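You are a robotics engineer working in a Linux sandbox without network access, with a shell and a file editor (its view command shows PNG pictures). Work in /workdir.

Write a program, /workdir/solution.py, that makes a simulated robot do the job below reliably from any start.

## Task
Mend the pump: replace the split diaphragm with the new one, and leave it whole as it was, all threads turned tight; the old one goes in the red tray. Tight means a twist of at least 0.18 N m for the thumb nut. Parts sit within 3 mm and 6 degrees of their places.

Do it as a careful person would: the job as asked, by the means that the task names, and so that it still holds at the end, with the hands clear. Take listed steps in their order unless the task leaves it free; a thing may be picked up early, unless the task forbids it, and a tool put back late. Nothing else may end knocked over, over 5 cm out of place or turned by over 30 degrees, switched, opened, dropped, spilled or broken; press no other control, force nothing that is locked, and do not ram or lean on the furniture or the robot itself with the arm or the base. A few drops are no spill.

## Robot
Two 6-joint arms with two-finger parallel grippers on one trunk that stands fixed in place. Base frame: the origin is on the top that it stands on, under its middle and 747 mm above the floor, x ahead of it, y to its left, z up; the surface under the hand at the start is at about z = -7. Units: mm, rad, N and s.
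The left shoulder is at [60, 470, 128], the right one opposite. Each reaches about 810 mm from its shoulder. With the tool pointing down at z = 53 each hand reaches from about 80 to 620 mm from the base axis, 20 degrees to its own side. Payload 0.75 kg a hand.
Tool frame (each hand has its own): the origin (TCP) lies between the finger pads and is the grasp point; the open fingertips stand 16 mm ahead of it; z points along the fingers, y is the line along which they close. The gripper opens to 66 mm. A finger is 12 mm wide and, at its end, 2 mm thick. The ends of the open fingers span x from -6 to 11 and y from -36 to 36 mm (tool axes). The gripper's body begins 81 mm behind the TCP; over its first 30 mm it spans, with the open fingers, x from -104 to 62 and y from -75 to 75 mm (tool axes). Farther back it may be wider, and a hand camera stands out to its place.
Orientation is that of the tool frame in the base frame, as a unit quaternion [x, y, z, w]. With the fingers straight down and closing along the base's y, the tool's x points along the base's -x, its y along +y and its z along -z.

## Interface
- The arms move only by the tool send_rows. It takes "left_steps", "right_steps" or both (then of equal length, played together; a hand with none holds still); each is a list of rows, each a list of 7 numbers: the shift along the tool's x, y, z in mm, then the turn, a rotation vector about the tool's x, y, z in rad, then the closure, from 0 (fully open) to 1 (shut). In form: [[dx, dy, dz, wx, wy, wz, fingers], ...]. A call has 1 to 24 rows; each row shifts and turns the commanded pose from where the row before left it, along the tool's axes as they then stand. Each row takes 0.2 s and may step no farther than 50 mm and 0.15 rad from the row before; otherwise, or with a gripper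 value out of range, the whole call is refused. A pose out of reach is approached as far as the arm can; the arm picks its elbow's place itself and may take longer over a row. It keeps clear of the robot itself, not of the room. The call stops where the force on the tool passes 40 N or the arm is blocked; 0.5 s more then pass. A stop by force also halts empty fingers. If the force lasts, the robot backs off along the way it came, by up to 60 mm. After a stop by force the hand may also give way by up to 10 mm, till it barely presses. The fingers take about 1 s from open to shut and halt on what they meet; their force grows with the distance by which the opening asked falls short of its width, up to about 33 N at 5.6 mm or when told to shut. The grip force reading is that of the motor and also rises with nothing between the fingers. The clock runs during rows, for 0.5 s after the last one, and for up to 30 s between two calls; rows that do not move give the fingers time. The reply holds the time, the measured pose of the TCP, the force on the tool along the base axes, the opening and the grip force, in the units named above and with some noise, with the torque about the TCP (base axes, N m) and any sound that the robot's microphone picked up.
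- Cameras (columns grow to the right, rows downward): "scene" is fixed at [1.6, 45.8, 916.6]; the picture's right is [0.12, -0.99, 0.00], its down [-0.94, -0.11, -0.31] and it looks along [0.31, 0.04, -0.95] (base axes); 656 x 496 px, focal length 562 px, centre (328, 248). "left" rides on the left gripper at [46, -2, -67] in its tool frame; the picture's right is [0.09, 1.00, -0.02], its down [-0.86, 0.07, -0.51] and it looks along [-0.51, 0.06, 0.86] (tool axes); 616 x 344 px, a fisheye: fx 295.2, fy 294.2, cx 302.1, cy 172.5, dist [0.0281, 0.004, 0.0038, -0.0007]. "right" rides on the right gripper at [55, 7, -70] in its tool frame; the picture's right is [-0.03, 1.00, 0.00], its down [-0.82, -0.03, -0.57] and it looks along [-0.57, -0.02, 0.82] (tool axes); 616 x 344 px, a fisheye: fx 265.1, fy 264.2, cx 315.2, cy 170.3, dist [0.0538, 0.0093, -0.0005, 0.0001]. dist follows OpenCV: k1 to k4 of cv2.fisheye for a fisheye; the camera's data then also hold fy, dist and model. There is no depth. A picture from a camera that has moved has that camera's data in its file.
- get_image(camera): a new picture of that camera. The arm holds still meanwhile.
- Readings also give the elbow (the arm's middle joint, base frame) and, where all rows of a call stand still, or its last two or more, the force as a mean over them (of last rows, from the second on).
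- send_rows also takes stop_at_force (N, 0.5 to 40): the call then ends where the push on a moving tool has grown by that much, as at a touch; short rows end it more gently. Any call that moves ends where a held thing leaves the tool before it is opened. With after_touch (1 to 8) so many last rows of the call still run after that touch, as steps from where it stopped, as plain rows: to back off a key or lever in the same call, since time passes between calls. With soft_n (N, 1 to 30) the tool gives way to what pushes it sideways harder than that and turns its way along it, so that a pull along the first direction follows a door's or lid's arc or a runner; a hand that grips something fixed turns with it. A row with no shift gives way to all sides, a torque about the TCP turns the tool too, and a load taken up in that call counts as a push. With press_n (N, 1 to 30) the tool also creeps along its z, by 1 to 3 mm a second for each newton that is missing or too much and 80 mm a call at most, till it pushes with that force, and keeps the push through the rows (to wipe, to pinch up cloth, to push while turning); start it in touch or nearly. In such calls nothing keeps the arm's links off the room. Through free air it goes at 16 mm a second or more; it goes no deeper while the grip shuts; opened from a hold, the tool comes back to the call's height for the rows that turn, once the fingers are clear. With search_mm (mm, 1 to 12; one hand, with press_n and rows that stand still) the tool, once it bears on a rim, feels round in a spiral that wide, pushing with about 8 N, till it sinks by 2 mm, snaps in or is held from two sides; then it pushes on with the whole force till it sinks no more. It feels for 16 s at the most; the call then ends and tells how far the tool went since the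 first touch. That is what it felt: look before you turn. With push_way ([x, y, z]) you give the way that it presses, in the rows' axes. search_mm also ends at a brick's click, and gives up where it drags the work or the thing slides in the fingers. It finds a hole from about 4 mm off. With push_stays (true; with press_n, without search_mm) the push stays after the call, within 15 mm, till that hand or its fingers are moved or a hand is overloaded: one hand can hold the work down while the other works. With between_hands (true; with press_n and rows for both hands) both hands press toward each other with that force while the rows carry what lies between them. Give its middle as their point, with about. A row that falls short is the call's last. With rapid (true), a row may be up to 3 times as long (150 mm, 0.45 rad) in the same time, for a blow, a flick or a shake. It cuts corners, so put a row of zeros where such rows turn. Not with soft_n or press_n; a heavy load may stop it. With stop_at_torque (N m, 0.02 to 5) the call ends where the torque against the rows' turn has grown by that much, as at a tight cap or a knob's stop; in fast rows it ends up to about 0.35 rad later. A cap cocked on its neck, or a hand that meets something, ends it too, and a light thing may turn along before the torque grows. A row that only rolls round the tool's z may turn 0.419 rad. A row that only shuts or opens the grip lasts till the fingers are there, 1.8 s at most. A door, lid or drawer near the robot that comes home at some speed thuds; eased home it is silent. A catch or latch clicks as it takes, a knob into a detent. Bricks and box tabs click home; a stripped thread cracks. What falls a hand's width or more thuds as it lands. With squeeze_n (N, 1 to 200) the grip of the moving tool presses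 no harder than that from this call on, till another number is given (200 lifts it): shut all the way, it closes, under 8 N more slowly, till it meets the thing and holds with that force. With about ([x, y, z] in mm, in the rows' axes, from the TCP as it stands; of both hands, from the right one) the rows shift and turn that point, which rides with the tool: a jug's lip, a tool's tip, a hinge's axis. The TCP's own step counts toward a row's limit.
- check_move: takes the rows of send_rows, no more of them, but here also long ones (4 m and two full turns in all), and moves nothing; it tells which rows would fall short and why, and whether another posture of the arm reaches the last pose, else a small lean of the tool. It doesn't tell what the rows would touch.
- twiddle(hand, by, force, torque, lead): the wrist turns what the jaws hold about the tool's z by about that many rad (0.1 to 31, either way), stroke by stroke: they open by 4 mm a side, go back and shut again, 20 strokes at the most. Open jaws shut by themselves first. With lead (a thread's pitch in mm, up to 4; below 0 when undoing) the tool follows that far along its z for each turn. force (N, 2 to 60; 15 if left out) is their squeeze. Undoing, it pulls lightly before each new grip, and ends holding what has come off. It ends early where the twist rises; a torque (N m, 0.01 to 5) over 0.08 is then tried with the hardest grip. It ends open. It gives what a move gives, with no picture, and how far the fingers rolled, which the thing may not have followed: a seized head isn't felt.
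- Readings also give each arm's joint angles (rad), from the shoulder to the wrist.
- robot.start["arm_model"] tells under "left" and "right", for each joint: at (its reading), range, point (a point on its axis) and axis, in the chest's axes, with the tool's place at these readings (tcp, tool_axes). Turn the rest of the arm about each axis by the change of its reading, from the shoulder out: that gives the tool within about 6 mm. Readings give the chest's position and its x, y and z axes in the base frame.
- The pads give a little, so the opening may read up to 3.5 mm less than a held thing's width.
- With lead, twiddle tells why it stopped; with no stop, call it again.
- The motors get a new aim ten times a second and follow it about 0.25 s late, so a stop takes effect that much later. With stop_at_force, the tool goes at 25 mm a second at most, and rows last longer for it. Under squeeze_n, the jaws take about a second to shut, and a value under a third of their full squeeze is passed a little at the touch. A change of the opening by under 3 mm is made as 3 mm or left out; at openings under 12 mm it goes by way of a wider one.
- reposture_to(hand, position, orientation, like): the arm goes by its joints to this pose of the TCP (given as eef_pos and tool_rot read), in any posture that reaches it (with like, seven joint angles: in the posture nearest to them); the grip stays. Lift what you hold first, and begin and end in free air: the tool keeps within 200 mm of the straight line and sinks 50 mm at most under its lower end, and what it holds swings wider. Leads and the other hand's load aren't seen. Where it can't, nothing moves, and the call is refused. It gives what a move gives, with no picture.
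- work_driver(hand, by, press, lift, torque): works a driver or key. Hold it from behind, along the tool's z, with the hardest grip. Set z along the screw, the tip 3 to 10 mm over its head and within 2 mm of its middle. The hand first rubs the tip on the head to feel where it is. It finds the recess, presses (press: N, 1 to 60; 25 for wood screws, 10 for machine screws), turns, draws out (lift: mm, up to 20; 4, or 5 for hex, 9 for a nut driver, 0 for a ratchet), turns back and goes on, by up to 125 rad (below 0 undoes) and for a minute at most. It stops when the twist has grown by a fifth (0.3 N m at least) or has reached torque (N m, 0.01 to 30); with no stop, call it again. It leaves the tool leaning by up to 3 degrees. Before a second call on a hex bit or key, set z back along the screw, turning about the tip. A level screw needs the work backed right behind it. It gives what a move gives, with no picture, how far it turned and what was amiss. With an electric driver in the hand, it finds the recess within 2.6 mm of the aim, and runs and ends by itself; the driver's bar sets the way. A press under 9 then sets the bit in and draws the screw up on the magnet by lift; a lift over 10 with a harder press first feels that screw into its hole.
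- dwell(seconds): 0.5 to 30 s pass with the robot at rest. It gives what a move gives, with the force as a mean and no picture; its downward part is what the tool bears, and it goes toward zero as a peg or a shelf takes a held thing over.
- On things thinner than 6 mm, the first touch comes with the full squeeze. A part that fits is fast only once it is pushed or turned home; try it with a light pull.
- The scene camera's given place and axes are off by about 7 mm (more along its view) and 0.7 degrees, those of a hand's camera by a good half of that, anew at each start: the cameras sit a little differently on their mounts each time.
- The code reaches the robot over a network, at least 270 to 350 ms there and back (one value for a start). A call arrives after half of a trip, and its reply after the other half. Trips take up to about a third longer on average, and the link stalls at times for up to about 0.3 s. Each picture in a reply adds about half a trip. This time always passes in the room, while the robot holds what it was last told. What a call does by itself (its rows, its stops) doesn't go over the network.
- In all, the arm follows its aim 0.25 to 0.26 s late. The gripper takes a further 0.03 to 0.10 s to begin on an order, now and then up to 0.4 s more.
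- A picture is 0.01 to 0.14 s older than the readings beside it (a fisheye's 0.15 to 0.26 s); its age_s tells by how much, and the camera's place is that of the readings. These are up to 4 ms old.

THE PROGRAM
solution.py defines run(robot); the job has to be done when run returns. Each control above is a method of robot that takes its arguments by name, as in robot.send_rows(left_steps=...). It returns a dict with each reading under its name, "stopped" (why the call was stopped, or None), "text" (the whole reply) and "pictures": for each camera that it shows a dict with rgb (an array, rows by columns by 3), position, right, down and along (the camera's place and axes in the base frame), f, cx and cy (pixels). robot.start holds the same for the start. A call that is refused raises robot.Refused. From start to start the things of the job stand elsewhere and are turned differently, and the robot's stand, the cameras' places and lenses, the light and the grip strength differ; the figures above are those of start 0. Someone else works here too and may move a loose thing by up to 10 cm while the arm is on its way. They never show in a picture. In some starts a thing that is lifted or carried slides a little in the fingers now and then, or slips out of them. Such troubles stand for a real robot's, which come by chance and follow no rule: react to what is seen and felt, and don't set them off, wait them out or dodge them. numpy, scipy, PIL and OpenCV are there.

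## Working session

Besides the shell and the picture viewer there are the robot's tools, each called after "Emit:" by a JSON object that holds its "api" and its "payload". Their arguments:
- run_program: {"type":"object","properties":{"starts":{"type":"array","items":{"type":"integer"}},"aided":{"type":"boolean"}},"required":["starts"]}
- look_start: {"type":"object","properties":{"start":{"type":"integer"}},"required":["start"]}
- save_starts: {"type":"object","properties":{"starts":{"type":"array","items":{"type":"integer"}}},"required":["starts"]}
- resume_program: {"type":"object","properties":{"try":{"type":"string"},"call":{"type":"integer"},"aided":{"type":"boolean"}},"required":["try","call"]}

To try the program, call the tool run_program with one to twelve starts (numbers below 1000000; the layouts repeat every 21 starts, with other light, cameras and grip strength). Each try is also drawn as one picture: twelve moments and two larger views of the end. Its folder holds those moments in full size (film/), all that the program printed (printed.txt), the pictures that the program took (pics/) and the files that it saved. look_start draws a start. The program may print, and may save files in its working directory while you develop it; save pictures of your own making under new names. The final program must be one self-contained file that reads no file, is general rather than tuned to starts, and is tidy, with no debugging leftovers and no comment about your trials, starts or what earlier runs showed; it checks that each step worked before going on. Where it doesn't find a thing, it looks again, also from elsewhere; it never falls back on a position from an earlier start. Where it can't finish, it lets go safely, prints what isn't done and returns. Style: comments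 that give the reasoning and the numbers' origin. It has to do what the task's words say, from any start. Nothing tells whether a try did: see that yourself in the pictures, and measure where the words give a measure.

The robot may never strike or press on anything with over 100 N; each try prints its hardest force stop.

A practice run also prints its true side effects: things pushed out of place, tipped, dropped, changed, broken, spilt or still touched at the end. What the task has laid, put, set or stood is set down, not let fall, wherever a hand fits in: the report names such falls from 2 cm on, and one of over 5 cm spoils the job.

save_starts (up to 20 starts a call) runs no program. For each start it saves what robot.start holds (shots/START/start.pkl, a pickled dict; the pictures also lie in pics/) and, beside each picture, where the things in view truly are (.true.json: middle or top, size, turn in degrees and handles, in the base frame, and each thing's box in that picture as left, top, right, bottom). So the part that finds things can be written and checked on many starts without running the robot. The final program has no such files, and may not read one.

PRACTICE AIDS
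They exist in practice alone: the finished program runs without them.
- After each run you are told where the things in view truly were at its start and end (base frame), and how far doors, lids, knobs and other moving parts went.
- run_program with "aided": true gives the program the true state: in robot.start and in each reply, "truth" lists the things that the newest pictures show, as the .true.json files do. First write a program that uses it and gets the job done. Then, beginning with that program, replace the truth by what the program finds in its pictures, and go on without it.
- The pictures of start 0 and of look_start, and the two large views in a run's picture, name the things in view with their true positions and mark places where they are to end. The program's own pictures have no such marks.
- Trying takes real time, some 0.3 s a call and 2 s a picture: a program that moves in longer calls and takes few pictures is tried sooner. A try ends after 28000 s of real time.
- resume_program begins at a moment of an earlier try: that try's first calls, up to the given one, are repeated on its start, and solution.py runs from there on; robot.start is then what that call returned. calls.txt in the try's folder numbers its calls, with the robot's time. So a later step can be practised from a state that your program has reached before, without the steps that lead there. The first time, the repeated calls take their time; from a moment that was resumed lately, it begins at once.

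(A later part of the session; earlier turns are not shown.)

```bash
cd /workdir; ls runs | tail -5; cat dev/l.sh; wc -l src/*; grep -n "" runs/077_start757/out.txt | head -150 | cut -c1-220
```

```text
076_start754
076_start755
076_start756
076_start757
077_start757
#!/bin/bash
# log lines lo..hi of a run
awk -v a=$2 -v b=$3 '$1>=a && $1<=b' /workdir/runs/$1/out.txt | grep -vE "${4:-  miss|# gap|settle}" | sed -E 's/ tilt 0 yaw.*//; s/ tilt 0.0//; s/ s [01]\.[0-9]+//; s/ in table //; s/..stops so far.*//' | cut -c1-165
    23 src/00_head.py
   122 src/10_geom.py
   229 src/20_shape.py
    90 src/30_parts.py
   418 src/40_world.py
   131 src/45_search.py
   328 src/50_arm.py
   315 src/60_hand.py
   741 src/70_job.py
  2397 total
1:0 ## STEP 0 find the things t 0 cpu 0
2:1 4.7s l fold_away<first_overview 20 [257.4 579.  228. ] F [-2.6 -2.5 -3.9] Mz 0.02 w 66.0   
3:1       miss [-2.6 -1.  -2. ] dq [ -8.   -8.9  13.4   7.1  -3.8 -10.3] bias [ 4.8 15.4 -8.  -4.3  2.3  6.2] q [-0.51, -0.44, 2.0, 0.01, 1.58, -0.01]
4:2 9.7s r fold_away<first_overview 20 [ 258.1 -579.7  229. ] F [-0.4  0.  -1.3] Mz 0.05 w 66.0   
5:2       miss [-1.9  0.3 -1. ] dq [-11.9  -6.5   8.2  10.2  -2.2  -8.2] bias [ 7.1 13.9 -4.9 -6.1  1.3  4.9] q [-0.51, -0.44, 2.0, 0.01, 1.58, -0.01]
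6:3 # search 0.82 [208. 216.] -50.0
7:3 # search 0.88 [228. -10.] -6.0
8:3 # search 0.82 [212. 496.] -90.0
9:4 21.6s l go<views 22 [219.3 222.1 145. ] F [-2.7  5.7 -3. ] Mz 0.02 w 66.0   
10:4       miss [ 3.7  3.4 -2.5] dq [ -9.3   4.    5.  -11.2  -2.1  -2.8] bias [ 5.6  7.6 -3.   6.7  1.3  1.7] q [1.01, -0.1, 1.97, -0.01, 1.38, -0.03]
11:5    see near nut 1.00 |u| 0.9 at [171.5 264.3  55. ] yaw -51.2 tilt 0.0 in pump [-68.    0.   61.9] s 0.982 
12:5    see far nut 0.96 |u| 0.4 at [250.2 156.2  55. ] yaw -53.5 tilt 0.0 in pump [68. -0. 62.] s 0.982 
13:5    see cover 0.98 |u| 2.3 at [203.4 203.7   5.4] yaw -52.9 tilt 0.0 in pump [ 0.  0. 12.] s 0.993 
14:6 23.9s l open<calibrate 2 [217.3 220.3 147.2] F [-3.4  6.2 -2.9] Mz -0.02 w 30.0   
15:8 27.2s l go<views 7 [ 88.9 116.2 111.8] F [-0.2  4.9 -0.6] Mz 0.05 w 30.0   
16:8       miss [ 1.2  2.3 -2. ] dq [ 0.4  6.5 -0.1 -7.7 10.9  4.7] bias [ 5.4  3.7 -2.9 11.4 -5.3 -1.1] q [1.5, 0.14, 1.8, -0.03, 1.33, -0.02]
17:9    see fingers 0.99 |u| 1.4 
18:10 29.4s l open<calibrate 2 [ 89.2 114.9 111.4] F [-0.1  0.1  0.6] Mz -0.02 w 66.0   
19:11    see fingers 0.99 |u| 0.7 
20:12 32.3s l go<views 7 [212.6 202.  182. ] F [ 2.5 -4.8 -0.2] Mz 0.03 w 66.0   
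21:12       miss [-0.7 -1.3 -1.3] dq [ 1.3  4.5 -0.4  4.2 -2.1 -1.1] bias [ 4.6  1.  -2.7  8.9 -4.  -0.4] q [1.06, -0.08, 1.83, -0.02, 1.51, -0.04]
22:13    see near nut 1.00 |u| 0.9 at [158.4 252.2  55.5] yaw -51.5 tilt 0.0 in pump [-67.9  -0.1  61.5] s 0.999 
23:13    see far nut 0.95 |u| 0.5 at [241.9 146.6  56.6] yaw -51.7 tilt 0.0 in pump [67.9 -0.1 61.8] s 0.991 
24:13    see cover 0.99 |u| 0.8 at [200.2 198.6   7.4] yaw -51.9 tilt 0.0 in pump [ 0.  0. 12.] s 0.993 
25:14 35.3s l go<views 7 [200.9 226.5 143.1] F [ 3.4 -8.3  1.7] Mz 0.03 w 66.0   
26:14       miss [ 0.4 -1.1  1.4] dq [ 0.   3.  -7.6  1.2  5.4 -1.6] bias [ 4.6 -0.8  1.9  8.2 -7.2  0.5] q [1.04, -0.39, 2.29, -0.01, 0.96, -0.07]
27:15    see near nut 1.00 |u| 1.0 at [157.7 252.   57.4] yaw -52.1 tilt 0.0 in pump [-67.8  -0.1  61.5] s 0.987 
28:15    see far nut 0.96 |u| 0.7 at [240.  147.9  58.2] yaw -51.8 tilt 0.0 in pump [67.9 -0.1 61.9] s 0.986 
29:15    see cover 0.96 |u| 0.9 at [198.3 200.2   9.4] yaw -51.2 tilt 0.0 in pump [ 0.  0. 12.] s 0.984 
30:16 39.5s l go<views 13 [203.1 210.8 127.9] F [-1.1  2.7 -0.6] Mz 0.02 w 66.0   
31:16       miss [0.3 1.  1.2] dq [-0.5 -3.8  0.1 -2.7  3.9 -0.5] bias [ 4.9  1.5  1.8  9.8 -9.6  0.8] q [1.14, -0.13, 2.07, -0.14, 1.22, 1.24]
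32:17    see near nut 0.92 |u| 0.8 at [156.8 252.4  58.4] yaw -51.1 tilt 0.0 in pump [-67.9  -0.1  61. ] s 0.984 
33:17    see far nut 0.96 |u| 0.9 at [240.8 148.5  59.3] yaw -51.1 tilt 0.0 in pump [67.9 -0.  61.9] s 0.982 
34:17    see cover 0.97 |u| 1.2 at [198.9 200.4  10.2] yaw -51.2 tilt 0.0 in pump [ 0.  0. 12.] s 0.981 
35:18 43.8s l go<views 14 [200.7 201.4 162.8] F [ 0.3 -1.5 -2. ] Mz -0.08 w 66.0   
36:18       miss [ 0.4 -0.1 -1.7] dq [ 1.8  3.1  2.5 -4.1 -4.8  2.5] bias [ 3.8 -0.4  0.3 12.2 -6.7 -0.7] q [1.04, -0.14, 1.96, 0.07, 1.34, 2.64]
37:19    see near nut 0.96 |u| 1.8 at [157.8 252.7  58. ] yaw -52.0 tilt 0.0 in pump [-67.9  -0.2  60.9] s 0.981 
38:19    see far nut 1.00 |u| 0.5 at [239.8 147.8  58.8] yaw -52.0 tilt 0.0 in pump [67.9 -0.1 61.9] s 0.980 
39:19    see cover 1.00 |u| 1.0 at [198.8 200.3   9.7] yaw -51.9 tilt 0.0 in pump [ 0.  0. 12.] s 0.980 
40:20 46.5s l go<views 6 [174.8 218.9 117.7] F [ 1.3 -7.8  2.2] Mz 0.08 w 66.0   
41:20       miss [ 0.8  0.4 -1.5] dq [-4.6  1.4  4.1  0.9 -7.2 -1.1] bias [ 6.6 -1.2 -2.2 11.7 -2.4  0. ] q [1.34, -0.29, 2.29, -0.33, 1.02, 2.73]
42:21    see near nut 0.95 |u| 0.4 at [157.6 252.4  57.6] yaw -51.9 tilt 0.0 in pump [-67.9  -0.1  61. ] s 0.980 
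43:21    see far nut 0.95 |u| 1.0 at [240.1 147.9  58.1] yaw -51.9 tilt 0.0 in pump [67.8 -0.1 62. ] s 0.981 
44:21    see cover 0.99 |u| 0.8 at [199.1 200.2   8.8] yaw -52.0 tilt 0.0 in pump [ 0.  0. 12.] s 0.981 
45:22 51.8s l go<views 18 [208.7 239.2 138.6] F [ 4.5 -3.8  0.9] Mz -0.16 w 66.0   
46:22       miss [ 1.9 -1.1  2.2] dq [-0.5 -1.7 -5.8 -0.  -2.2 -5.2] bias [ 6.9 -0.2  1.3 11.7 -1.   3.1] q [0.64, -0.37, 2.35, 0.58, 1.05, 2.78]
47:23    see near nut 0.93 |u| 0.7 at [158.  252.5  57.1] yaw -52.1 tilt 0.0 in pump [-67.9  -0.1  61.1] s 0.981 
48:23    see far nut 0.96 |u| 0.9 at [239.9 147.5  57.8] yaw -52.0 tilt 0.0 in pump [67.8 -0.1 62.1] s 0.981 
49:23    see cover 1.00 |u| 1.2 at [199.2 199.7   8.7] yaw -52.0 tilt 0.0 in pump [ 0.  0. 12.] s 0.980 
50:23 # search 0.88 [218. -26.] -6.0
51:23 # search 0.78 [202. 478.] -90.0
52:23 ## STEP 1 get both hands to the pump t 51.8 cpu 11
53:23 # team near nut left 49.33 49.15 2.88 0.0 0.55 [58.8  0.  72.5]
54:23 # team near nut left 63.49 78.62 5.76 0.0 0.8 [ 54.9 -11.8  59.8]
55:24 # team near nut left 54.04 45.34 3.66 0.0 0.55 [58.8  0.  72.5]
56:24 # team near nut left 65.06 69.1 6.02 0.0 0.8 [ 54.9 -11.8  59.8]
57:24 # team far nut left 60.32 26.38 4.71 0.0 0.55 [-58.8  -0.   72.5]
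58:24 # team far nut left 58.75 39.36 4.45 0.0 0.55 [-54.9 -11.8  59.8]
59:24 # team keeper left 41.94 32.28 0 0.55 0.55 [ 0.  -0.  41.2]
60:24 # team old diaphragm left 32.86 19.22 0 0.55 0.55 [-32.3 -11.8  11.8]
61:24 # move pump [212.  84.] -20.0
62:25 78.0s l open<reach_for 2 [209.4 238.7 138.5] F [ 5.1 -3.2  1.4] Mz -0.16 w 66.0   
63:26 83.9s l go<reach_for 24 [204.3 216.  127.8] F [-3.5  4.8 -2. ] Mz 0.05 w 66.0   
64:27 88.8s l go<reach_for 20 [200.  198.8 120.3] F [-3.1  6.2 -1.6] Mz 0.02 w 66.0   
65:27       miss [-0.7  1.1  1.2] dq [ 0.4 -3.5 -0.3 -0.   7.2  1.7] bias [ 6.6  1.9  1.5 11.8 -5.4  2.1] q [1.1, -0.1, 2.05, -0.03, 1.2, 0.18]
66:28    see near nut 1.00 |u| 0.2 at [158.  252.1  56.8] yaw -52.0 tilt 0.0 in pump [-68.   -0.1  61.1] s 0.980 
67:28    see far nut 0.96 |u| 0.4 at [240.  147.2  57.7] yaw -52.0 tilt 0.0 in pump [67.8 -0.1 62.1] s 0.980 
68:28    see cover 0.99 |u| 1.1 at [199.2 199.6   8.8] yaw -52.0 tilt 0.0 in pump [ 0.  0. 12.] s 0.980 
69:29 91.7s l move<reach_for 7 [201.7 197.   70.5] F [-0.7 -0.1  1.9] Mz 0.05 w 66.0   
70:29       miss [ 1.  -0.7 -0.8] dq [-0.5  4.9 -2.9 -2.3 -1.4  3.6] bias [ 6.9 -1.   3.2 13.1 -4.6 -0. ] q [1.1, -0.01, 2.14, -0.03, 1.03, 0.18]
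71:30    see near nut 0.62 |u| 0.4 at [158.2 252.   57. ] yaw -52.0 tilt 0.0 in pump [-67.9  -0.1  61. ] s 0.980 
72:30    see far nut 1.00 |u| 0.5 at [240.2 147.2  58.1] yaw -52.0 tilt 0.0 in pump [67.8 -0.1 62.1] s 0.980 
73:30    see cover 0.85 |u| 0.9 at [199.2 199.4   9. ] yaw -52.0 tilt 0.0 in pump [ 0.  0. 12.] s 0.980 
74:30 # gap [-1.   0.7  0.9]
75:31 94.8s l home_in<settle 8 [201.4 198.   70.6] F [ 2.2 -2.1  2.2] Mz -0.03 w 66.0   
76:31       miss [ 0.6  0.5 -0.9] dq [-2.9  2.2  0.8  0.6 -1.1 -0.3] bias [ 8.1 -1.9  2.9 12.9 -5.1  0.1] q [1.1, -0.02, 2.15, -0.03, 1.03, 0.18]
77:31 # gap [-0.6 -0.6  0.9]
78:31 # gap [-0.6 -0.6  0.9]
79:32 96.9s l move<reach_for 6 [201.  197.6  50.3] F [ 0.2 -0.5  2.4] Mz 0.03 w 66.0   
80:32       miss [0.3 0.1 0.8] dq [-0.8 -2.3 -0.4 -0.5  1.7  3.7] bias [ 8.6 -0.5  3.1 13.2 -6.1 -2.2] q [1.1, 0.02, 2.18, -0.03, 0.95, 0.18]
81:32 # gap [-0.3 -0.1 -0.8]
82:33 98.9s l open<pinch 2 [201.3 197.4  50.3] F [ 0.9 -2.1  4.9] Mz 0.02 w 56.2   
83:34 102.0s l move<lift 11 [199.7 200.4  70.2] F [ 0.7 -2.5 -8.6] Mz 0.0 w 56.2   
84:34       miss [-1.6  3.  -5.1] dq [-0.3  9.7  8.4  1.1 -0.8 -4. ] bias [ 8.6 -0.5  3.1 13.2 -6.1 -2.2] q [1.1, -0.02, 2.15, -0.03, 1.04, 0.17]
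85:35    see near nut 0.57 |u| 1.2 at [157.3 255.   78.2] yaw -52.0 tilt 1.0 in pump [-67.9  -0.1  61.1] s 0.980 
86:35    see far nut 0.96 |u| 1.4 at [238.5 149.3  75.8] yaw -52.8 tilt 1.6 in pump [67.8 -0.1 62.1] s 0.979 
87:35    see cover 0.72 |u| 1.7 at [197.5 203.6  28.5] yaw -52.5 tilt 1.4 in pump [-0.  0. 12.] s 0.979 
88:35    see near nut 0.56 |u| 0.9 at [157.3 255.   78.2] yaw -52.0 tilt 1.0 in pump [-67.9  -0.1  61.1] s 0.980 
89:35    see far nut 0.96 |u| 0.9 at [238.8 148.9  75.6] yaw -52.8 tilt 1.7 in pump [67.8 -0.1 62.1] s 0.980 
90:35    see cover 0.72 |u| 2.0 at [197.6 203.5  28.5] yaw -52.5 tilt 1.4 in pump [-0. -0. 12.] s 0.980 
91:35    see near nut 0.53 |u| 0.8 at [157.3 255.   78.2] yaw -52.0 tilt 1.0 in pump [-67.9  -0.1  61.1] s 0.980 
92:35    see far nut 0.96 |u| 0.8 at [238.7 149.   75.7] yaw -52.8 tilt 1.9 in pump [67.8 -0.1 62.1] s 0.980 
93:35    see cover 0.72 |u| 2.0 at [197.6 203.6  28.5] yaw -52.5 tilt 1.4 in pump [-0.  0. 12.] s 0.980 
94:36 104.5s l move<draw_clear 3 [199.1 203.4  70.6] F [ 1.5 -3.1 -9.2] Mz -0.02 w 56.2   
95:36       miss [-0.7  2.7 -4.7] dq [ 0.2  9.4  7.7 -3.7 -2.5  0.2] bias [ 8.5 -7.1 -2.5 15.4 -4.6 -2.3] q [1.1, -0.02, 2.15, -0.04, 1.06, 0.18]
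96:37 107.1s l go<set_down 8 [213.8  85.   78.4] F [-2.4  7.  -5.9] Mz -0.03 w 56.2   
97:37       miss [-0.9  1.6 -1.8] dq [-2.2  1.7  3.9  6.2  2.3 -6.6] bias [ 9.8 -8.1 -4.8 11.7 -6.   1.7] q [1.2, 0.29, 1.7, -0.03, 1.17, 0.83]
98:38    see near nut 0.06 |u| 0.1 at [148.6 108.7  86. ] yaw -20.2 tilt 0.6 in pump [-67.9  -0.1  61.1] s 0.979 
99:38    see far nut 0.97 |u| 0.6 at [273.4  62.7  85.4] yaw -20.3 tilt 0.6 in pump [67.9 -0.1 61.9] s 0.979 
100:38    see cover 0.89 |u| 1.6 at [210.5  86.2  37.1] yaw -20.2 tilt 0.6 in pump [-0.  0. 12.] s 0.979 
101:38    see near nut 0.87 |u| 1.2 at [149.5 108.4  83.4] yaw -20.2 tilt 1.5 in pump [-67.9  -0.1  61.1] s 0.979 
102:38    see far nut 0.97 |u| 3.4 at [274.3  62.3  84.9] yaw -20.2 tilt 0.8 in pump [67.9 -0.1 61.9] s 0.979 
103:38    see cover 0.55 |u| 2.4 at [211.2  85.8  36.5] yaw -20.3 tilt 0.5 in pump [-0.  0. 12.] s 0.980 
104:38    see near nut 0.73 |u| 1.1 at [149.5 108.4  83.7] yaw -20.2 tilt 1.4 in pump [-67.9  -0.1  61.1] s 0.979 
105:38    see far nut 0.97 |u| 1.4 at [274.5  62.3  84.8] yaw -20.2 tilt 0.3 in pump [67.8 -0.1 61.9] s 0.979 
106:38    see cover 0.55 |u| 1.7 at [211.6  85.6  36.1] yaw -20.3 tilt 0.3 in pump [ 0.  0. 12.] s 0.980 
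107:38 # place [212.   84.   -3.1] 0.0
108:39 109.9s l move<set_down 5 [213.3  83.   55.1] F [ 1.2 -0.7 -2.8] Mz 0.01 w 56.2   
109:39       miss [-0.5 -0.8  0.1] dq [ 1.1 -0.1 -0.3  1.4 -2.2  1.2] bias [ 9.1 -8.1 -4.6  9.8 -4.7  1. ] q [1.2, 0.32, 1.74, -0.03, 1.09, 0.84]
110:40 111.7s l sink<touch_down 5 [213.6  83.4  51.3] F [-0.7  1.2 -1.6] Mz 0.0 w 56.2   
111:40       miss [ 0.6 -0.5  1.4] dq [ 1.2 -3.6  0.4 -5.3 -2.6  3. ] bias [ 9.1 -8.1 -4.6  9.8 -4.7  1. ] q [1.2, 0.33, 1.74, -0.03, 1.09, 0.84]
112:41 113.6s l sink<touch_down 5 [213.6  83.8  50.3] F [-1.8  4.4 -0.9] Mz -0.02 w 56.2   
113:41       miss [ 0.3 -0.4  3.5] dq [ 1.1 -8.4  0.1 -3.5  0.8  0. ] bias [ 9.1 -8.1 -4.6  9.8 -4.7  1. ] q [1.2, 0.33, 1.74, -0.03, 1.09, 0.84]
114:41 # ground -0.67
115:42 115.5s l press<set_down 5 [213.6  84.   50.5] F [-1.3  4.3 -6.1] Mz -0.03 w 56.2   
116:43 117.0s l open<set_down 2 [213.2  83.8  50.5] F [-0.2 -0.9 -2.2] Mz -0.01 w 66.0   
117:44 119.2s l move<back_off 7 [213.6  82.9 100.8] F [-0.7  2.9 -3.4] Mz -0.01 w 66.0   
118:44       miss [ 0.5 -0.8  5.3] dq [-0.3 -9.4 -5.1 -0.2  4.4 -0.5] bias [ 9.3 -2.5 -1.6 10.  -7.3  1.3] q [1.2, 0.26, 1.66, -0.03, 1.22, 0.84]
119:45    see near nut 0.96 |u| 0.2 at [149.1 107.1  57.1] yaw -20.1 tilt 0.0 in pump [-67.8  -0.1  61.1] s 0.980 
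120:45    see far nut 0.93 |u| 0.5 at [273.9  61.6  57.8] yaw -20.0 tilt 0.0 in pump [67.9 -0.2 61.9] s 0.980 
121:45    see cover 0.72 |u| 6.3 at [211.4  84.5   8.8] yaw -20.2 tilt 0.0 in pump [ 0.  0. 12.] s 0.980 
122:46 124.4s l go<rest 18 [263.2 577.9 230.8] F [ 1.7  0.5 -2.6] Mz 0.02 w 66.0   
123:46       miss [ 3.2 -2.1  0.7] dq [ 3.2  4.7 -6.2 13.  -0.5 -2.4] bias [ 7.3 -5.3  2.2  2.1 -7.   2.7] q [-0.49, -0.43, 1.99, -0.02, 1.6, -0.02]
124:47 126.1s r open<calibrate 2 [ 258.4 -579.3  229.1] F [ 0.9  1.  -0.3] Mz 0.0 w 30.0   
125:49 131.2s r go<views 17 [ 364.2 -107.7  111.9] F [-6.3 -7.4 -1.5] Mz -0.04 w 30.0   
126:49       miss [ 0.  -1.  -3.9] dq [  3.7  11.6  -5.  -11.9   9.2   3.6] bias [-2.2  3.1  3.   7.1 -5.5 -2.1] q [0.88, 0.52, 1.22, -0.01, 1.52, -0.02]
127:50    see fingers 1.00 |u| 1.6 
128:51 133.9s r open<calibrate 2 [ 363.8 -108.2  112. ] F [-6.  -7.9 -2.5] Mz 0.0 w 66.0   
129:52    see fingers 1.00 |u| 0.5 
130:53 137.8s r go<views 12 [214.1  57.5 185.7] F [ -5.  -16.8  -8. ] Mz 0.02 w 66.0   
131:53       miss [-0.3  0.3 -4.6] dq [ 3.1  2.6 10.6 -6.7 -7.3 -1.5] bias [-4.1  1.5 -3.4 11.2 -1.1 -1.2] q [1.29, 0.69, 0.66, -0.0, 1.69, -0.02]
132:54    see near nut 0.88 |u| 0.7 at [149.1 107.2  57.7] yaw -20.2 tilt 0.0 in pump [-67.8  -0.2  61.2] s 0.980 
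133:54    see far nut 0.87 |u| 0.8 at [273.7  61.2  58.7] yaw -20.3 tilt 0.0 in pump [67.9 -0.2 62. ] s 0.980 
134:54    see cover 0.92 |u| 5.8 at [211.   84.    8.2] yaw -20.2 tilt 0.0 in pump [ 0.  0. 12.] s 0.980 
135:55 140.8s r go<views 7 [212.5  50.9 145.4] F [2.5 9.9 0.9] Mz -0.02 w 66.0   
136:55       miss [ 0.8 -0.1 -3. ] dq [ 0.2  6.6 -1.8 -4.9  2.4 -0.8] bias [-4.2 -2.4 -2.3 14.1 -2.6 -0.8] q [1.3, 0.42, 1.26, -0.03, 1.12, 0.4]
137:56    see near nut 0.93 |u| 0.5 at [148.7 106.9  56.1] yaw -20.2 tilt 0.0 in pump [-67.7  -0.2  61. ] s 0.980 
138:56    see far nut 0.93 |u| 2.3 at [273.9  61.3  55.1] yaw -20.0 tilt 0.0 in pump [68.1 -0.3 61.8] s 0.980 
139:56    see cover 0.97 |u| 4.6 at [211.4  84.3   4.9] yaw -20.2 tilt 0.0 in pump [ 0.  0. 12.] s 0.980 
140:57 144.8s r go<views 12 [217.   66.7 131.4] F [ -5.6 -14.7  -5.5] Mz 0.02 w 66.0   
141:57       miss [-1.   0.1 -1.9] dq [ 1.6  3.5 -0.1  0.8  1.4  0.9] bias [-5.2 -4.5 -2.3 13.6 -3.4 -1.3] q [1.27, 0.7, 0.8, 0.05, 1.54, 1.55]
142:58    see near nut nan |u| 0.0 at [149.1 107.   52.9] yaw -20.2 tilt 0.0 in pump [-67.7  -0.2  60.9] s 0.980 
143:58    see far nut 0.89 |u| 0.7 at [274.1  60.9  53.4] yaw -20.2 tilt 0.0 in pump [68.2 -0.3 61.7] s 0.980 
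144:58    see cover 0.97 |u| 2.4 at [211.4  84.3   4.3] yaw -20.3 tilt 0.0 in pump [ 0.  0. 12.] s 0.980 
145:59 148.6s r go<views 12 [192.5  56.3 167.3] F [1.6 4.9 0. ] Mz 0.02 w 66.0   
146:59       miss [ 0.8 -0.1 -1.3] dq [ 0.  -1.7  7.8 -4.7 -9.3  7.8] bias [-5.2 -3.5 -6.9 16.4  2.1 -6. ] q [1.34, 0.41, 1.2, -0.04, 1.18, 2.81]
147:60    see near nut 0.78 |u| 1.8 at [149.1 107.2  52.2] yaw -20.2 tilt 0.0 in pump [-67.7  -0.2  60.9] s 0.980 
148:60    see far nut 0.94 |u| 0.8 at [274.   61.   52.9] yaw -20.2 tilt 0.0 in pump [68.3 -0.4 61.7] s 0.980 
149:60    see cover 0.98 |u| 4.7 at [211.5  84.4   4. ] yaw -20.2 tilt 0.0 in pump [ 0.  0. 12.] s 0.979 
150:61 151.6s r go<views 7 [199.4  76.3 133.7] F [1.6 4.5 2.9] Mz -0.03 w 66.0   
```

```bash
cd /workdir; grep -nE "STEP|FAIL|Trouble|trouble|in the way|run into|does not" runs/077_start757/out.txt | cut -c1-200; bash dev/l.sh 077_start757 195 285 "  miss|# gap|settle|see (near|cover)"
```

```text
1:0 ## STEP 0 find the things t 0 cpu 0
52:23 ## STEP 1 get both hands to the pump t 51.8 cpu 11
183:71 ## STEP 2 take the near nut off t 172.7 cpu 37
383:173 ## STEP 3 take the far nut off t 388.7 cpu 45
527:238 # FAILED something is in the way of the right hand
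620:278 # FAILED something is in the way of the right hand
723:330 # FAILED the left hand has run into something or lost its grip
813:371 # FAILED the far nut does not come up with the fingers
898:412 # FAILED the far nut does not come up with the fingers
986:454 # FAILED the far nut does not come up with the fingers
1071:495 # FAILED the far nut does not come up with the fingers
1156:536 # FAILED the far nut does not come up with the fingers
195 # spin 0.0 4.1 1.0
196 440.2s r open<pinch 2 [273.1  60.3  72.6] F [2.  4.4 2.5] Mz -0.01 w 23.0 hold 16.8  
197 443.3s r roll<unscrew 11 [273.6  60.2  72.8] F [ 6.1 12.3 10.6] Mz -0.04 w 22.8 hold 16.2  
198 445.7s r open<strokes 2 [273.3  60.2  72.8] F [-3.1 -6.2 -2.2] Mz -0.02 w 40.8 hold 16.6  
199 448.8s r roll<strokes 11 [273.   60.5  71.5] F [-1.2 -6.  -0.3] Mz 0.02 w 40.8 hold 16.9  
200    see far nut 0.96 |u| 0.3 at [273.4  61.1  53.9] yaw -21.1 in pump [68.   0.  62.3] 
202 # spin 4.1 4.1 1.69
203 455.8s r open<pinch 2 [273.2  61.3  71.6] F [ 5.9 14.6  7.2] Mz 0.0 w 22.8 hold 16.5  
204 458.9s r roll<unscrew 11 [273.6  60.6  72.7] F [-1.4 -4.7  0.1] Mz -0.02 w 22.8 hold 16.8  
205 460.3s r open<strokes 2 [273.2  60.8  72.7] F [-1.5 -5.8 -0.2] Mz -0.03 w 40.8 hold 15.6  
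206 463.4s r roll<strokes 11 [273.2  60.6  69.9] F [ -3.2 -10.4  -2.8] Mz 0.0 w 40.8 hold 16.3  
207    see far nut 0.89 |u| 0.5 at [273.6  61.4  54.7] yaw -21.2 in pump [68.   0.  62.8] 
209 # spin 8.2 4.1 2.22
210 470.8s r open<pinch 2 [273.1  62.4  70.8] F [ 5.8 13.5  5.3] Mz 0.06 w 23.0 hold 16.2  
211 474.0s r roll<unscrew 11 [274.7  60.6  71. ] F [-2.  -7.5 -0.6] Mz -0.05 w 23.0 hold 16.8  
212 475.4s r open<strokes 2 [274.2  60.7  71.9] F [ -5.7 -15.4  -3.7] Mz -0.03 w 41.0 hold 16.9  
213 478.5s r roll<strokes 11 [273.8  61.8  71.2] F [4.3 9.9 2.5] Mz -0.01 w 41.0 hold 17.4  
214    see far nut 0.91 |u| 0.3 at [273.6  62.2  55.7] yaw -20.8 in pump [68.   0.  63.7] 
217 # spin 12.3 4.1 3.05
218 488.3s r open<pinch 2 [273.4  62.2  72.9] F [ 5.2 11.8  7.5] Mz 0.04 w 23.5 hold 16.3  
219 494.3s r roll<turn 18 [274.2  61.5  73.1] F [ 6.7 14.9 10.8] Mz -0.05 w 23.5 hold 16.2  
220 496.6s r open<strokes 2 [273.8  61.6  73. ] F [-2.5 -6.8 -1.8] Mz -0.02 w 40.3 hold 16.3  
221 499.7s r roll<strokes 11 [273.   61.7  73.4] F [-2.8 -7.   0.2] Mz -0.01 w 40.3 hold 16.0  
222    see far nut 0.96 |u| 0.7 at [273.9  62.5  56.2] yaw -20.7 in pump [68.   0.  64.1] 
223 # spin 16.4 4.1 3.46
224 504.5s r open<pinch 2 [273.6  62.4  74.1] F [1.8 2.9 4.8] Mz -0.01 w 23.5 hold 16.4  
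225 509.4s r roll<turn 18 [274.4  62.   74.6] F [ 0.1 -2.1  4.8] Mz -0.05 w 23.5 hold 15.9  
226 511.3s r open<strokes 2 [274.   62.   74.6] F [-3.8 -8.7 -2.3] Mz -0.02 w 40.3 hold 16.9  
227 514.4s r roll<strokes 11 [272.6  62.5  73.9] F [-0.3 -4.6 -0.4] Mz -0.04 w 40.3 hold 16.7  
228    see far nut 0.95 |u| 0.3 at [273.9  63.   57.2] yaw -20.5 in pump [68.  0. 65.] 
230 # spin 20.5 4.1 4.41
231 521.7s r open<pinch 2 [273.5  63.   77.4] F [ 0.8 -0.7  0.3] Mz 0.02 w 23.0 hold 18.0  
232 526.2s r roll<turn 18 [274.9  63.3  77.7] F [ -2.5 -10.4  -0.8] Mz 0.0 w 22.8 hold 16.5  
233 528.5s r open<strokes 2 [274.5  63.1  77.7] F [ -4.4 -10.   -2.9] Mz -0.05 w 40.8 hold 17.7  
234 531.7s r roll<strokes 11 [273.   65.1  80.8] F [ 0.6 -1.5  1.9] Mz -0.01 w 40.8 hold 17.3  
235    see far nut 0.99 |u| 0.9 at [274.1  64.2  57.7] yaw -20.1 in pump [68.   0.  65.5] 
238 # FAILED something is in the way of the right hand
239 542.2s r move<back_off 8 [271.3  66.7 144.2] F [4.  9.3 0.4] Mz 0.05 w 40.8 hold 17.0  
240 544.0s l press<back_off 5 [145.   95.8  67.9] F [ 0.9  2.5 -0.3] Mz 0.0 w 0.0   
241 545.5s l open<back_off 2 [145.9  94.2  69.2] F [ 0.  -0.3  0.7] Mz 0.06 w 5.5   
242 548.0s l move<back_off 8 [118.1 110.7 120. ] F [ 0.6  2.3 -3.7] Mz -0.09 w 6.0   
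243 553.4s r go<rest 23 [ 260.  -584.   224.8] F [ 6.  -2.9  2.5] Mz -0.01 w 40.8   
244 555.5s l open<looks_at 2 [118.4 110.9 119.9] F [ 0.3  1.3 -3.1] Mz 0.01 w 66.0   
245 559.2s l go<views 14 [287.6  70.3 160. ] F [-4.3  5.7 -2.5] Mz -0.01 w 66.0   
247 563.5s l go<views 14 [280.2  49.6 156.8] F [-3.6  5.5 -2.5] Mz 0.05 w 66.0   
249 566.6s l go<views 7 [265.9  81.1 162.8] F [ 2.9 -4.2 -1.2] Mz -0.01 w 66.0   
250    see far nut 0.88 |u| 0.8 at [274.6  62.7  58.5] yaw -20.0 in pump [68.  -0.  66.1] 
250    see far nut 0.93 |u| 1.5 at [274.2  62.7  59.2] yaw -19.9 in pump [68.8 -0.4 66.8] 
250    see far nut 0.97 |u| 0.2 at [274.3  62.7  58.5] yaw -19.8 in pump [68.9 -0.9 66.2] 
250    see far nut 0.89 |u| 2.7 at [274.3  62.5  57.9] yaw -19.8 tilt 0.5 in pump [69.1 -1.1 65.4] 
250    see far nut 0.94 |u| 0.8 at [274.2  62.7  58.4] yaw -19.8 tilt 0.1 in pump [68.9 -1.  66. ] 
250    see far nut 0.97 |u| 0.3 at [274.3  62.7  58.5] yaw -19.8 tilt 0.1 in pump [69.  -1.  66.1] 
250    see far nut 0.91 |u| 1.1 at [274.4  63.2  59.5] yaw -19.8 tilt 0.9 in pump [68.9 -0.4 67.1] 
250    see far nut 0.93 |u| 1.1 at [274.3  62.7  58.6] yaw -19.8 tilt 0.4 in pump [69.  -0.9 66.2] 
250    see far nut 0.97 |u| 0.1 at [274.3  62.7  58.6] yaw -19.8 tilt 0.3 in pump [69.  -0.9 66.2] 
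250    see far nut 0.88 |u| 1.8 at [274.3  63.8  61. ] yaw -19.8 tilt 0.6 in pump [68.6  0.1 68.6] 
250    see far nut 0.93 |u| 2.4 at [274.3  62.7  58.8] yaw -19.8 tilt 0.2 in pump [69.  -0.9 66.4] 
250    see far nut 0.97 |u| 0.2 at [274.3  62.7  58.8] yaw -19.8 tilt 0.3 in pump [69.  -0.9 66.4] 
250 # on pins far nut 0.94 [69.  -0.9 66.2]
250 # team far nut right 63.49 37.12 5.76 0.0 0.8 [-55.   11.8  59.9]
250 # team far nut right 63.49 37.12 5.76 0.0 0.8 [-55.   11.8  59.9]
251 573.7s l open<reach_for 2 [265.9  82.2 162.5] F [ 1.9 -2.6 -2.7] Mz 0.0 w 0.0   
252 577.6s l go<reach_for 15 [106.8 144.6 122.4] F [-2.4 -6.3 -0.4] Mz 0.14 w 0.0   
253    see far nut nan |u| 0.0 at [274.3  62.7  58.6] yaw -19.8 tilt 0.3 in pump [69.  -0.9 66.2] 
254 580.4s l move<reach_for 7 [137.8 130.1  84.5] F [0.6 2.8 2.3] Mz -0.11 w 0.0   
255    see far nut nan |u| 0.0 at [274.5  62.9  58.6] yaw -20.0 tilt 0.4 in pump [69.  -0.9 66.2] 
256 583.1s l move<reach_for 6 [150.8 121.6  67.6] F [-0.4  1.8  1. ] Mz 0.17 w 0.0   
257 585.1s l move<hold_for 6 [151.8 120.9  65.8] F [-0.6 -1.9  7.3] Mz 0.18 w 0.0   
258 587.0s l press<hold_for 5 [150.2 118.2  65.3] F [-0.4 -4.3 21.2] Mz 0.19 w 0.0   
259 588.3s r open<reach_for 2 [ 259.  -584.6  225.1] F [ 6.1 -2.9  2.6] Mz -0.03 w 40.8 hold 20.7  
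260 594.0s r go<reach_for 24 [334.7 -86.2 165.2] F [ -7.3 -10.3  -4. ] Mz 0.02 w 40.8 hold 20.9  
261 597.3s r go<reach_for 12 [270.2  63.2 138.9] F [ -5.7 -16.1  -5.6] Mz -0.05 w 40.8 hold 21.0  
262    see far nut 0.97 |u| 0.5 at [275.   63.4  58.6] yaw -19.9 tilt 0.4 in pump [69.  -0.9 66.2] 
263 600.0s r move<reach_for 6 [273.5  64.3  94.6] F [3.4 9.4 3.6] Mz -0.02 w 40.8 hold 20.7  
264    see far nut 0.92 |u| 0.7 at [275.   63.3  58.8] yaw -20.2 tilt 0.2 in pump [69.  -0.8 66.2] 
265 602.5s r move<reach_for 5 [275.1  62.   76.4] F [ 7.8 18.4  2. ] Mz 0.0 w 40.8 hold 21.2  
267 606.2s r open<strokes 2 [275.6  62.9  76.6] F [ -6.2 -17.1  -3.5] Mz 0.02 w 40.8 hold 20.2  
268 609.6s r roll<strokes 12 [275.5  63.5  74.7] F [4.1 8.2 3.2] Mz 0.02 w 40.8 hold 19.8  
269    see far nut 0.93 |u| 0.6 at [274.2  64.4  58.5] yaw -20.3 in pump [68.1 -0.  65.7] 
270 # spin 0.0 5.5 4.81
271 614.4s r open<pinch 2 [273.8  64.6  79.2] F [ -6.3 -18.4   0.1] Mz 0.0 w 22.8 hold 20.9  
272 619.8s r roll<turn 23 [274.7  64.7  81.1] F [-3.8 -9.3  0.2] Mz -0.02 w 22.8 hold 21.3  
273 621.5s r open<strokes 2 [273.8  65.1  81. ] F [-0.1 -0.7  1.7] Mz -0.03 w 40.8 hold 21.8  
274 625.2s r roll<strokes 14 [272.8  65.9  81. ] F [-1.8 -3.   2. ] Mz 0.03 w 40.8 hold 21.5  
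275    see far nut 0.97 |u| 0.8 at [274.6  65.1  58.6] yaw -20.1 in pump [68.  0. 66.] 
278 # FAILED something is in the way of the right hand
279 635.7s r move<back_off 8 [271.6  66.6 143. ] F [ 7.6 21.1  5.4] Mz 0.01 w 40.8 hold 21.6  
280 637.6s l press<back_off 5 [150.  118.2  65.8] F [-0.6  1.6  1.8] Mz 0.07 w 0.0   
281 639.1s l open<back_off 2 [151.5 119.   66.6] F [1.3 3.8 2.8] Mz -0.17 w 5.3   
282 641.6s l move<back_off 8 [114.3 141.  108.4] F [ 0.7 -0.9 -3.6] Mz -0.18 w 6.0   
283 647.3s r go<rest 24 [ 258.4 -583.3  219.9] F [ 4.7 -2.1  1.3] Mz -0.03 w 40.8   
284 649.3s l open<looks_at 2 [114.2 141.5 108.2] F [-0.8 -0.4 -3.3] Mz 0.04 w 66.0   
285 654.3s l go<views 20 [280.3  63.6 157.8] F [-2.4  4.5 -1.4] Mz -0.05 w 66.0   
```

```bash
cd /workdir; sed -n 215,470p src/70_job.py
```

```text
        middle = self.world.handle(name)[1] @ at(z=4)
        tips = at(0 if name in STUDS else -2.5, 0, 4 - TIP)
        return np.array([middle @ frame(pointing(yaw, lean), 0) @ tips
                         for yaw in PARTS[name].turns for lean in leans])

    def best_grasp(self, hand, name, goal=None):
        """The handiest grasp of a part, if there is any, that also serves where the part is to go."""
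        if goal is not None and self.world.is_overturned(name):
            return None
        leans = [0] if name in STUDS else [0, 0.3, -0.3]
        if goal is None:
            leans = np.outer([1, -1], np.arange(0, tilt_of(self.world.pose(name)) + 0.8, 0.15)).ravel()
        grasps = self.grasps(name, leans)

        def rate(T):
            merit = hand.rate(T @ grasps, hand.opening_for(name), self.world.all_of(name))
            return np.where(abs((T @ grasps)[:, 2, 1]) < 0.15, merit, -np.inf).reshape(-1, len(leans))   # tips level

        rating = rate(self.world.pose(name)) - 60 * excess(np.abs(leans), STEEPEST)
        if goal is not None:
            rating += rate(goal).max(0) if PARTS[name].is_round else rate(goal)
        return grasps[rating.argmax()] if rating.max() > -np.inf else None

    def pick(self, hand, name, goal=None):
        grasp = self.best_grasp(hand, name, goal)
        if grasp is None:
            raise Failed(f"the {hand.side} hand can't get at the {name}")
        hand.other.rest()
        hand.reach_for(name, grasp, hand.opening_for(name))
        hand.lift(name, hand.take_hold(name, grasp))

    def drag(self, name):
        """Draws a part that the fingers can't get round toward open table, with their shut tips on its top."""
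        world, T = self.world, self.world.pose(name)
        points = carry(T, Shape(MARKS[name][:1]).points() * world.size)
        top = np.r_[points.mean(0)[:2], points[:, 2].max()]
        ways = np.pad(circle(35, 24), ((0, 0), (0, 1)))
        way = ways[world.distance(T[:3, 3] + ways, set(world.on("table")) - {name}).argmax()]
        poses = np.array([frame(leaning(yaw, lean, roll), top) @ at(-3, 0, -TIP)
                          for yaw in ALL_ROUND[::2] for lean in (0, 0.3, 0.6) for roll in ALL_ROUND[::3]])
        for hand in self.hands:
            rating = hand.rate(poses, 0, [name]) + hand.rate(at(*way) @ poses, 0, [name])
            if rating.max() > -np.inf:
                hand.other.rest()
                hand.reach_for(name, inv(T) @ at(z=5) @ poses[rating.argmax()], 0)
                hand.touch_down(5)
                hand.move(at(*way[:2], -4) @ hand.pose, step=2, learn=0)
                hand.back_off()
                return world.lost.add(name)
        raise Failed(f"no hand can get at the {name}")

    def park(self, name, hand):
        """Sets a loose part down afresh, within reach of a hand; tells whether it could be gripped."""
        helper = next((helper for helper in (hand, hand.other) if self.best_grasp(helper, name) is not None), None)
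        if helper:
            self.pick(helper, name)
            helper.set_down(self.parking(name, {hand, helper}))
        return bool(helper)

    def fetch(self, hand, name, goal):
        """Gets a loose part into a hand. What lies awkwardly or overturned is first put right."""
        for _ in range(5):
            if self.best_grasp(hand, name, goal) is not None:
                break
            if not self.park(name, hand):
                self.drag(name)
            self.find_lost()
        self.pick(hand, name, goal)

    def holds(self, hand, name):
        """The poses in which a hand can hold the pump down for work on a part, and its balls there."""
        world = self.world
        spots = carry(world.pose("pump"), np.array(HOLDS[name]) * world.size)
        poses = np.array([frame(leaning(hand.bearing(spot) + way, lean, roll), spot) @ at(-3, 0, -TIP)
                          for spot in spots[world.distance(spots, world.all_of("pump")) < 2]
                          for way in np.arange(-2, 2.1, 0.4) for lean in (0.3, 0.55, 0.8) for roll in ALL_ROUND[::2]])
        _, balls, room = hand.room_to_work(poses, 0, ())
        return poses[room > 2], balls[room > 2]

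    def team(self, name):
        """The best way for one hand to pull or turn a part while the other holds the pump down."""
        world, plans, is_nut = self.world, [], name in STUDS
        grasps = self.grasps(name, (0,) if is_nut else (0, 0.3, -0.3, 0.55, -0.55))
        poses = world.pose(name) @ grasps
        for worker in self.hands:
            q, balls, room = worker.room_to_work(poses, worker.opening_for(name), [name])
            works, (holds, holding) = np.flatnonzero(room > 1.5), self.holds(worker.other, name)
            if not (len(works) and len(holds)):
                continue
            apart = np.zeros((len(grasps), len(holds)))
            apart[works] = gaps_between(balls[works], holding)
            # The share of the push that counts against the pull, about whichever feet the pump tips.
            spots, pulled = carry(inv(world.pose("pump")) @ holds, [[3, 0, TIP]])[:, 0, :2], PARTS[name].seat[:2]
            leverage = np.min([(FEET + way * spots) / (FEET + way * np.array(pulled)) for way in (-1, 1)], axis=(0, 2))
            unsteady = 20 * (1 + holds[:, 2, 2]) + 6 * worker.other.went_wrong_at(worker.other.solve(holds)[0])
            for i in works:
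                # Upright hands are best, and a nut wants room for long strokes.
                liking = 2 * min(room[i], 5) - 50 * (1 + grasps[i, 2, 2]) - unsteady
                if is_nut:
                    stroke = sum(np.where((apart < MARGIN + 6) & (roll > roll[i]), roll, np.pi).min(0)
                                 for roll in (q[:, 5:], -q[:, 5:]))
                    liking += 6 * stroke - 999 * (stroke < 1.5)
                else:
                    liking += 30 * leverage - 999 * (leverage < 0.42) * (name in self.stubborn)
                few = np.argsort(-np.minimum(apart[i], 50) - liking)[:50]
                gaps = gaps_between(swept(balls[[i]], poses[[i]], (35, 70), () if is_nut else (30, 60)),
                                    swept(holding[few], holds[few], (50,), ()))[0]
                crossed = (holding[few, WRIST, 1] - balls[i, WRIST, 1]) * worker.pivots[0, 1] > 0
                merit = np.minimum(gaps, 25) + liking[few] - 999 * (gaps < 10) - 10 * crossed
                if merit.max() > -500:
                    plans.append((merit.max(), worker, grasps[i], inv(world.pose("pump")) @ holds[few[merit.argmax()]]))
                    plans[-1] += (gaps[merit.argmax()], stroke[few[merit.argmax()]] if is_nut else 0)  #DEV
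        if not plans:
            return None
        b = max(plans, key=lambda plan: plan[0]); log("team", name, b[1].side, b[0], b[4], b[5], np.arccos(-b[2][2, 2]), np.arccos(-b[3][2, 2]), carry(b[3], [3, 0, TIP]))  #DEV
        return max(plans, key=lambda plan: plan[0])[1:4]

    def hold_for(self, name):
        """Holds the pump down, and puts the other hand's open fingers round a part."""
        self.make_room([(name, ())])
        worker, grasp, hold = self.team(name)
        holder = worker.other
        worker.rest()
        holder.reach_for("pump", at(z=5) @ hold, 0, within=2.2)
        holder.move(self.world.pose("pump") @ at(z=-1) @ hold, step=2, learn=0)
        holder.press(HOLD_DOWN)
        self.world.loosen("pump", shift=1.5, turn=0.015)
        worker.reach_for(name, grasp, worker.opening_for(name))
        return worker, grasp

    def end_hold(self, holder):
        holder.back_off(60)
        self.world.loosen("pump", shift=1.5, turn=0.015)

    def suits(self, place, tasks):
        """Whether the hands could team up at a place for each task: a part, and those that are off by then."""
        world, memory = self.world, self.world.remember()

        def can_do(name, gone):
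            world.lay("pump", place, 1)
            world.things = {other: thing for other, thing in world.things.items() if other not in gone}
            plan = self.team(name)
            world.recall(memory)
            return plan is not None

        return all(can_do(*task) for task in tasks)

    def carry_pump(self, places, tasks):
        """Takes the pump to the first of some places that a hand can bring it to and that suits."""
        for place in places:
            ends = np.array([self.world.pose("pump"), place])[:, :3, 3]
            able = [hand for hand in self.hands if self.best_grasp(hand, "pump", place) is not None]
            if able and self.suits(place, tasks):
                hand = min(able, key=lambda hand: hand.radius(ends).max())
                log("move pump", place[:2, 3], np.degrees(heading(place)))  #DEV
                self.calibrate(hand)
                self.pick(hand, "pump", place)
                return hand.set_down([place])
        raise Failed("there is no place to carry the pump to")

    def make_room(self, tasks):
        """Carries the pump to where both hands can get at it, unless they can where it stands."""
        if not self.suits(self.world.pose("pump"), tasks):
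            between_arms = np.linalg.norm(SPOTS - (220, 50), axis=2)
            yaws = np.radians([-60, -75, -45, -20, -90, -160])
            if self.taken_from is None:
                self.taken_from = self.world.pose("pump")
            self.carry_pump(self.free_places("pump", 45, between_arms, yaws), tasks)

    def get_ready(self):
        outside = (*STUDS, "cover")
        self.make_room([*((name, gone) for name in STUDS for gone in ((), set(STUDS) - {name})),
                        ("keeper", outside), ("old diaphragm", (*outside, "keeper", "lever"))])
        for hand in self.hands:
            self.calibrate(hand)
        self.find("new diaphragm")

    def put_back(self):
        """Returns the pump to where it stood, or as near as a hand can, if it had to be carried off."""
        if self.taken_from is not None:
            shifts = [(0, 0), *circle(-22, 8)]            # well within the 5 cm and 30 degrees allowed
            self.carry_pump([at(*self.taken_from[:2, 3] + shift, self.world.table, heading(self.taken_from) + turn)
                             for turn in (0, -0.22, 0.22) for shift in shifts], [])

    # ------------------------------------------------------------ the nuts

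    def strokes(self, hand, name, way):
        """Grips a nut again and again, the wrist wound back; yields the grip and the room to turn."""
        world, gone, unseen = self.world, 0.0, None
        while gone < 2 * np.pi * (THREAD / PITCH + 6):    # with turns to spare
            hand.open(hand.opening_for(name))
            hand.roll(-way * hand.free_roll(-way))
            stroke = hand.free_roll(way)
            if stroke < 0.7:
                raise Failed(f"there is no room to turn the {name}")
            if unseen is None or unseen > np.pi:
                world.thread(name, world.raised(name) + way * (unseen or 0) / (2 * np.pi) * PITCH, 1.2)
                hand.watch(name)
                world.thread(name, world.raised(name), 0.7)
                unseen = 0.0
            grasp = at(yaw=heading(inv(hand.grip(name)))) @ self.grasps(name)[0]
            hand.settle(world.pose(name) @ grasp, 1.6)
            log("spin", gone, stroke, world.raised(name))  #DEV
            yield hand.take_hold(name, grasp), stroke
            gone, unseen = gone + stroke, unseen + stroke
        raise Failed(f"the {name} does not get to the end of its thread")

    def turn(self, hand, angle, torque):
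        """Turns a nut until it resists with some torque; tells whether it did."""
        stopped = hand.roll(angle, speed=0.24, stop_at_torque=torque)["stopped"]
        if stopped:                                       # a stop ends the other hand's push too
            hand.other.press(HOLD_DOWN)
        return bool(stopped)

    def unscrew(self, hand, name):
        """Turns a nut until it rises no more; one that binds at the thread's end is not forced. The last
        stroke is short, so that the camera sees the pump as before while the nut is lifted. Returns the grip."""
        turns, heights = [0.0], []
        for grip, stroke in self.strokes(hand, name, 1):
            heights.append(self.world.raised(name))
            # Two turns on the thread make 2 mm; a height is seen to 0.3 mm, and up to half a turn late.
            is_off = turns[-1] > 2 and heights[-1] - np.interp(turns[-1] - 2, turns, heights) < 0.7
            if heights[-1] < THREAD / 2:
                hand.roll(stroke)
            elif self.turn(hand, 0.3 if is_off else stroke, 0.1) or is_off:
                return grip
            turns.append(turns[-1] + stroke / (2 * np.pi))

    def tighten(self, hand, name):
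        """Runs a nut down and pulls it tight in small steps. Returns the greatest twist."""
        peaks, seated = [], False
        for _, stroke in self.strokes(hand, name, -1):
            if not seated:
                seated = self.turn(hand, -stroke, 0.08) or hand.twist > FREE
                continue
            peak = 0.0
            for _ in range(6):                            # slipping any longer, the nut works out of the pads
                if peak < TIGHT:
                    hand.roll(-0.1, speed=0.05)
                    peak = max(peak, hand.twist)
            seated = peak > FREE
            if seated:
                peaks.append(peak)
            if peak >= TIGHT or len(peaks) == 4:          # each new grip slips at another twist
                return max(peaks)

    # ------------------------------------------------------------ taking off and putting on

    def fitter(self, name):
        return self.nearest(self.world.seat(name)[:3, 3])

    def take_off(self, name):
        world = self.world
        if name in HOLDS and name in world.on("pump"):
            hand, grasp = self.hold_for(name)
            grip = self.unscrew(hand, name) if name in STUDS else hand.take_hold(name, grasp)
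```

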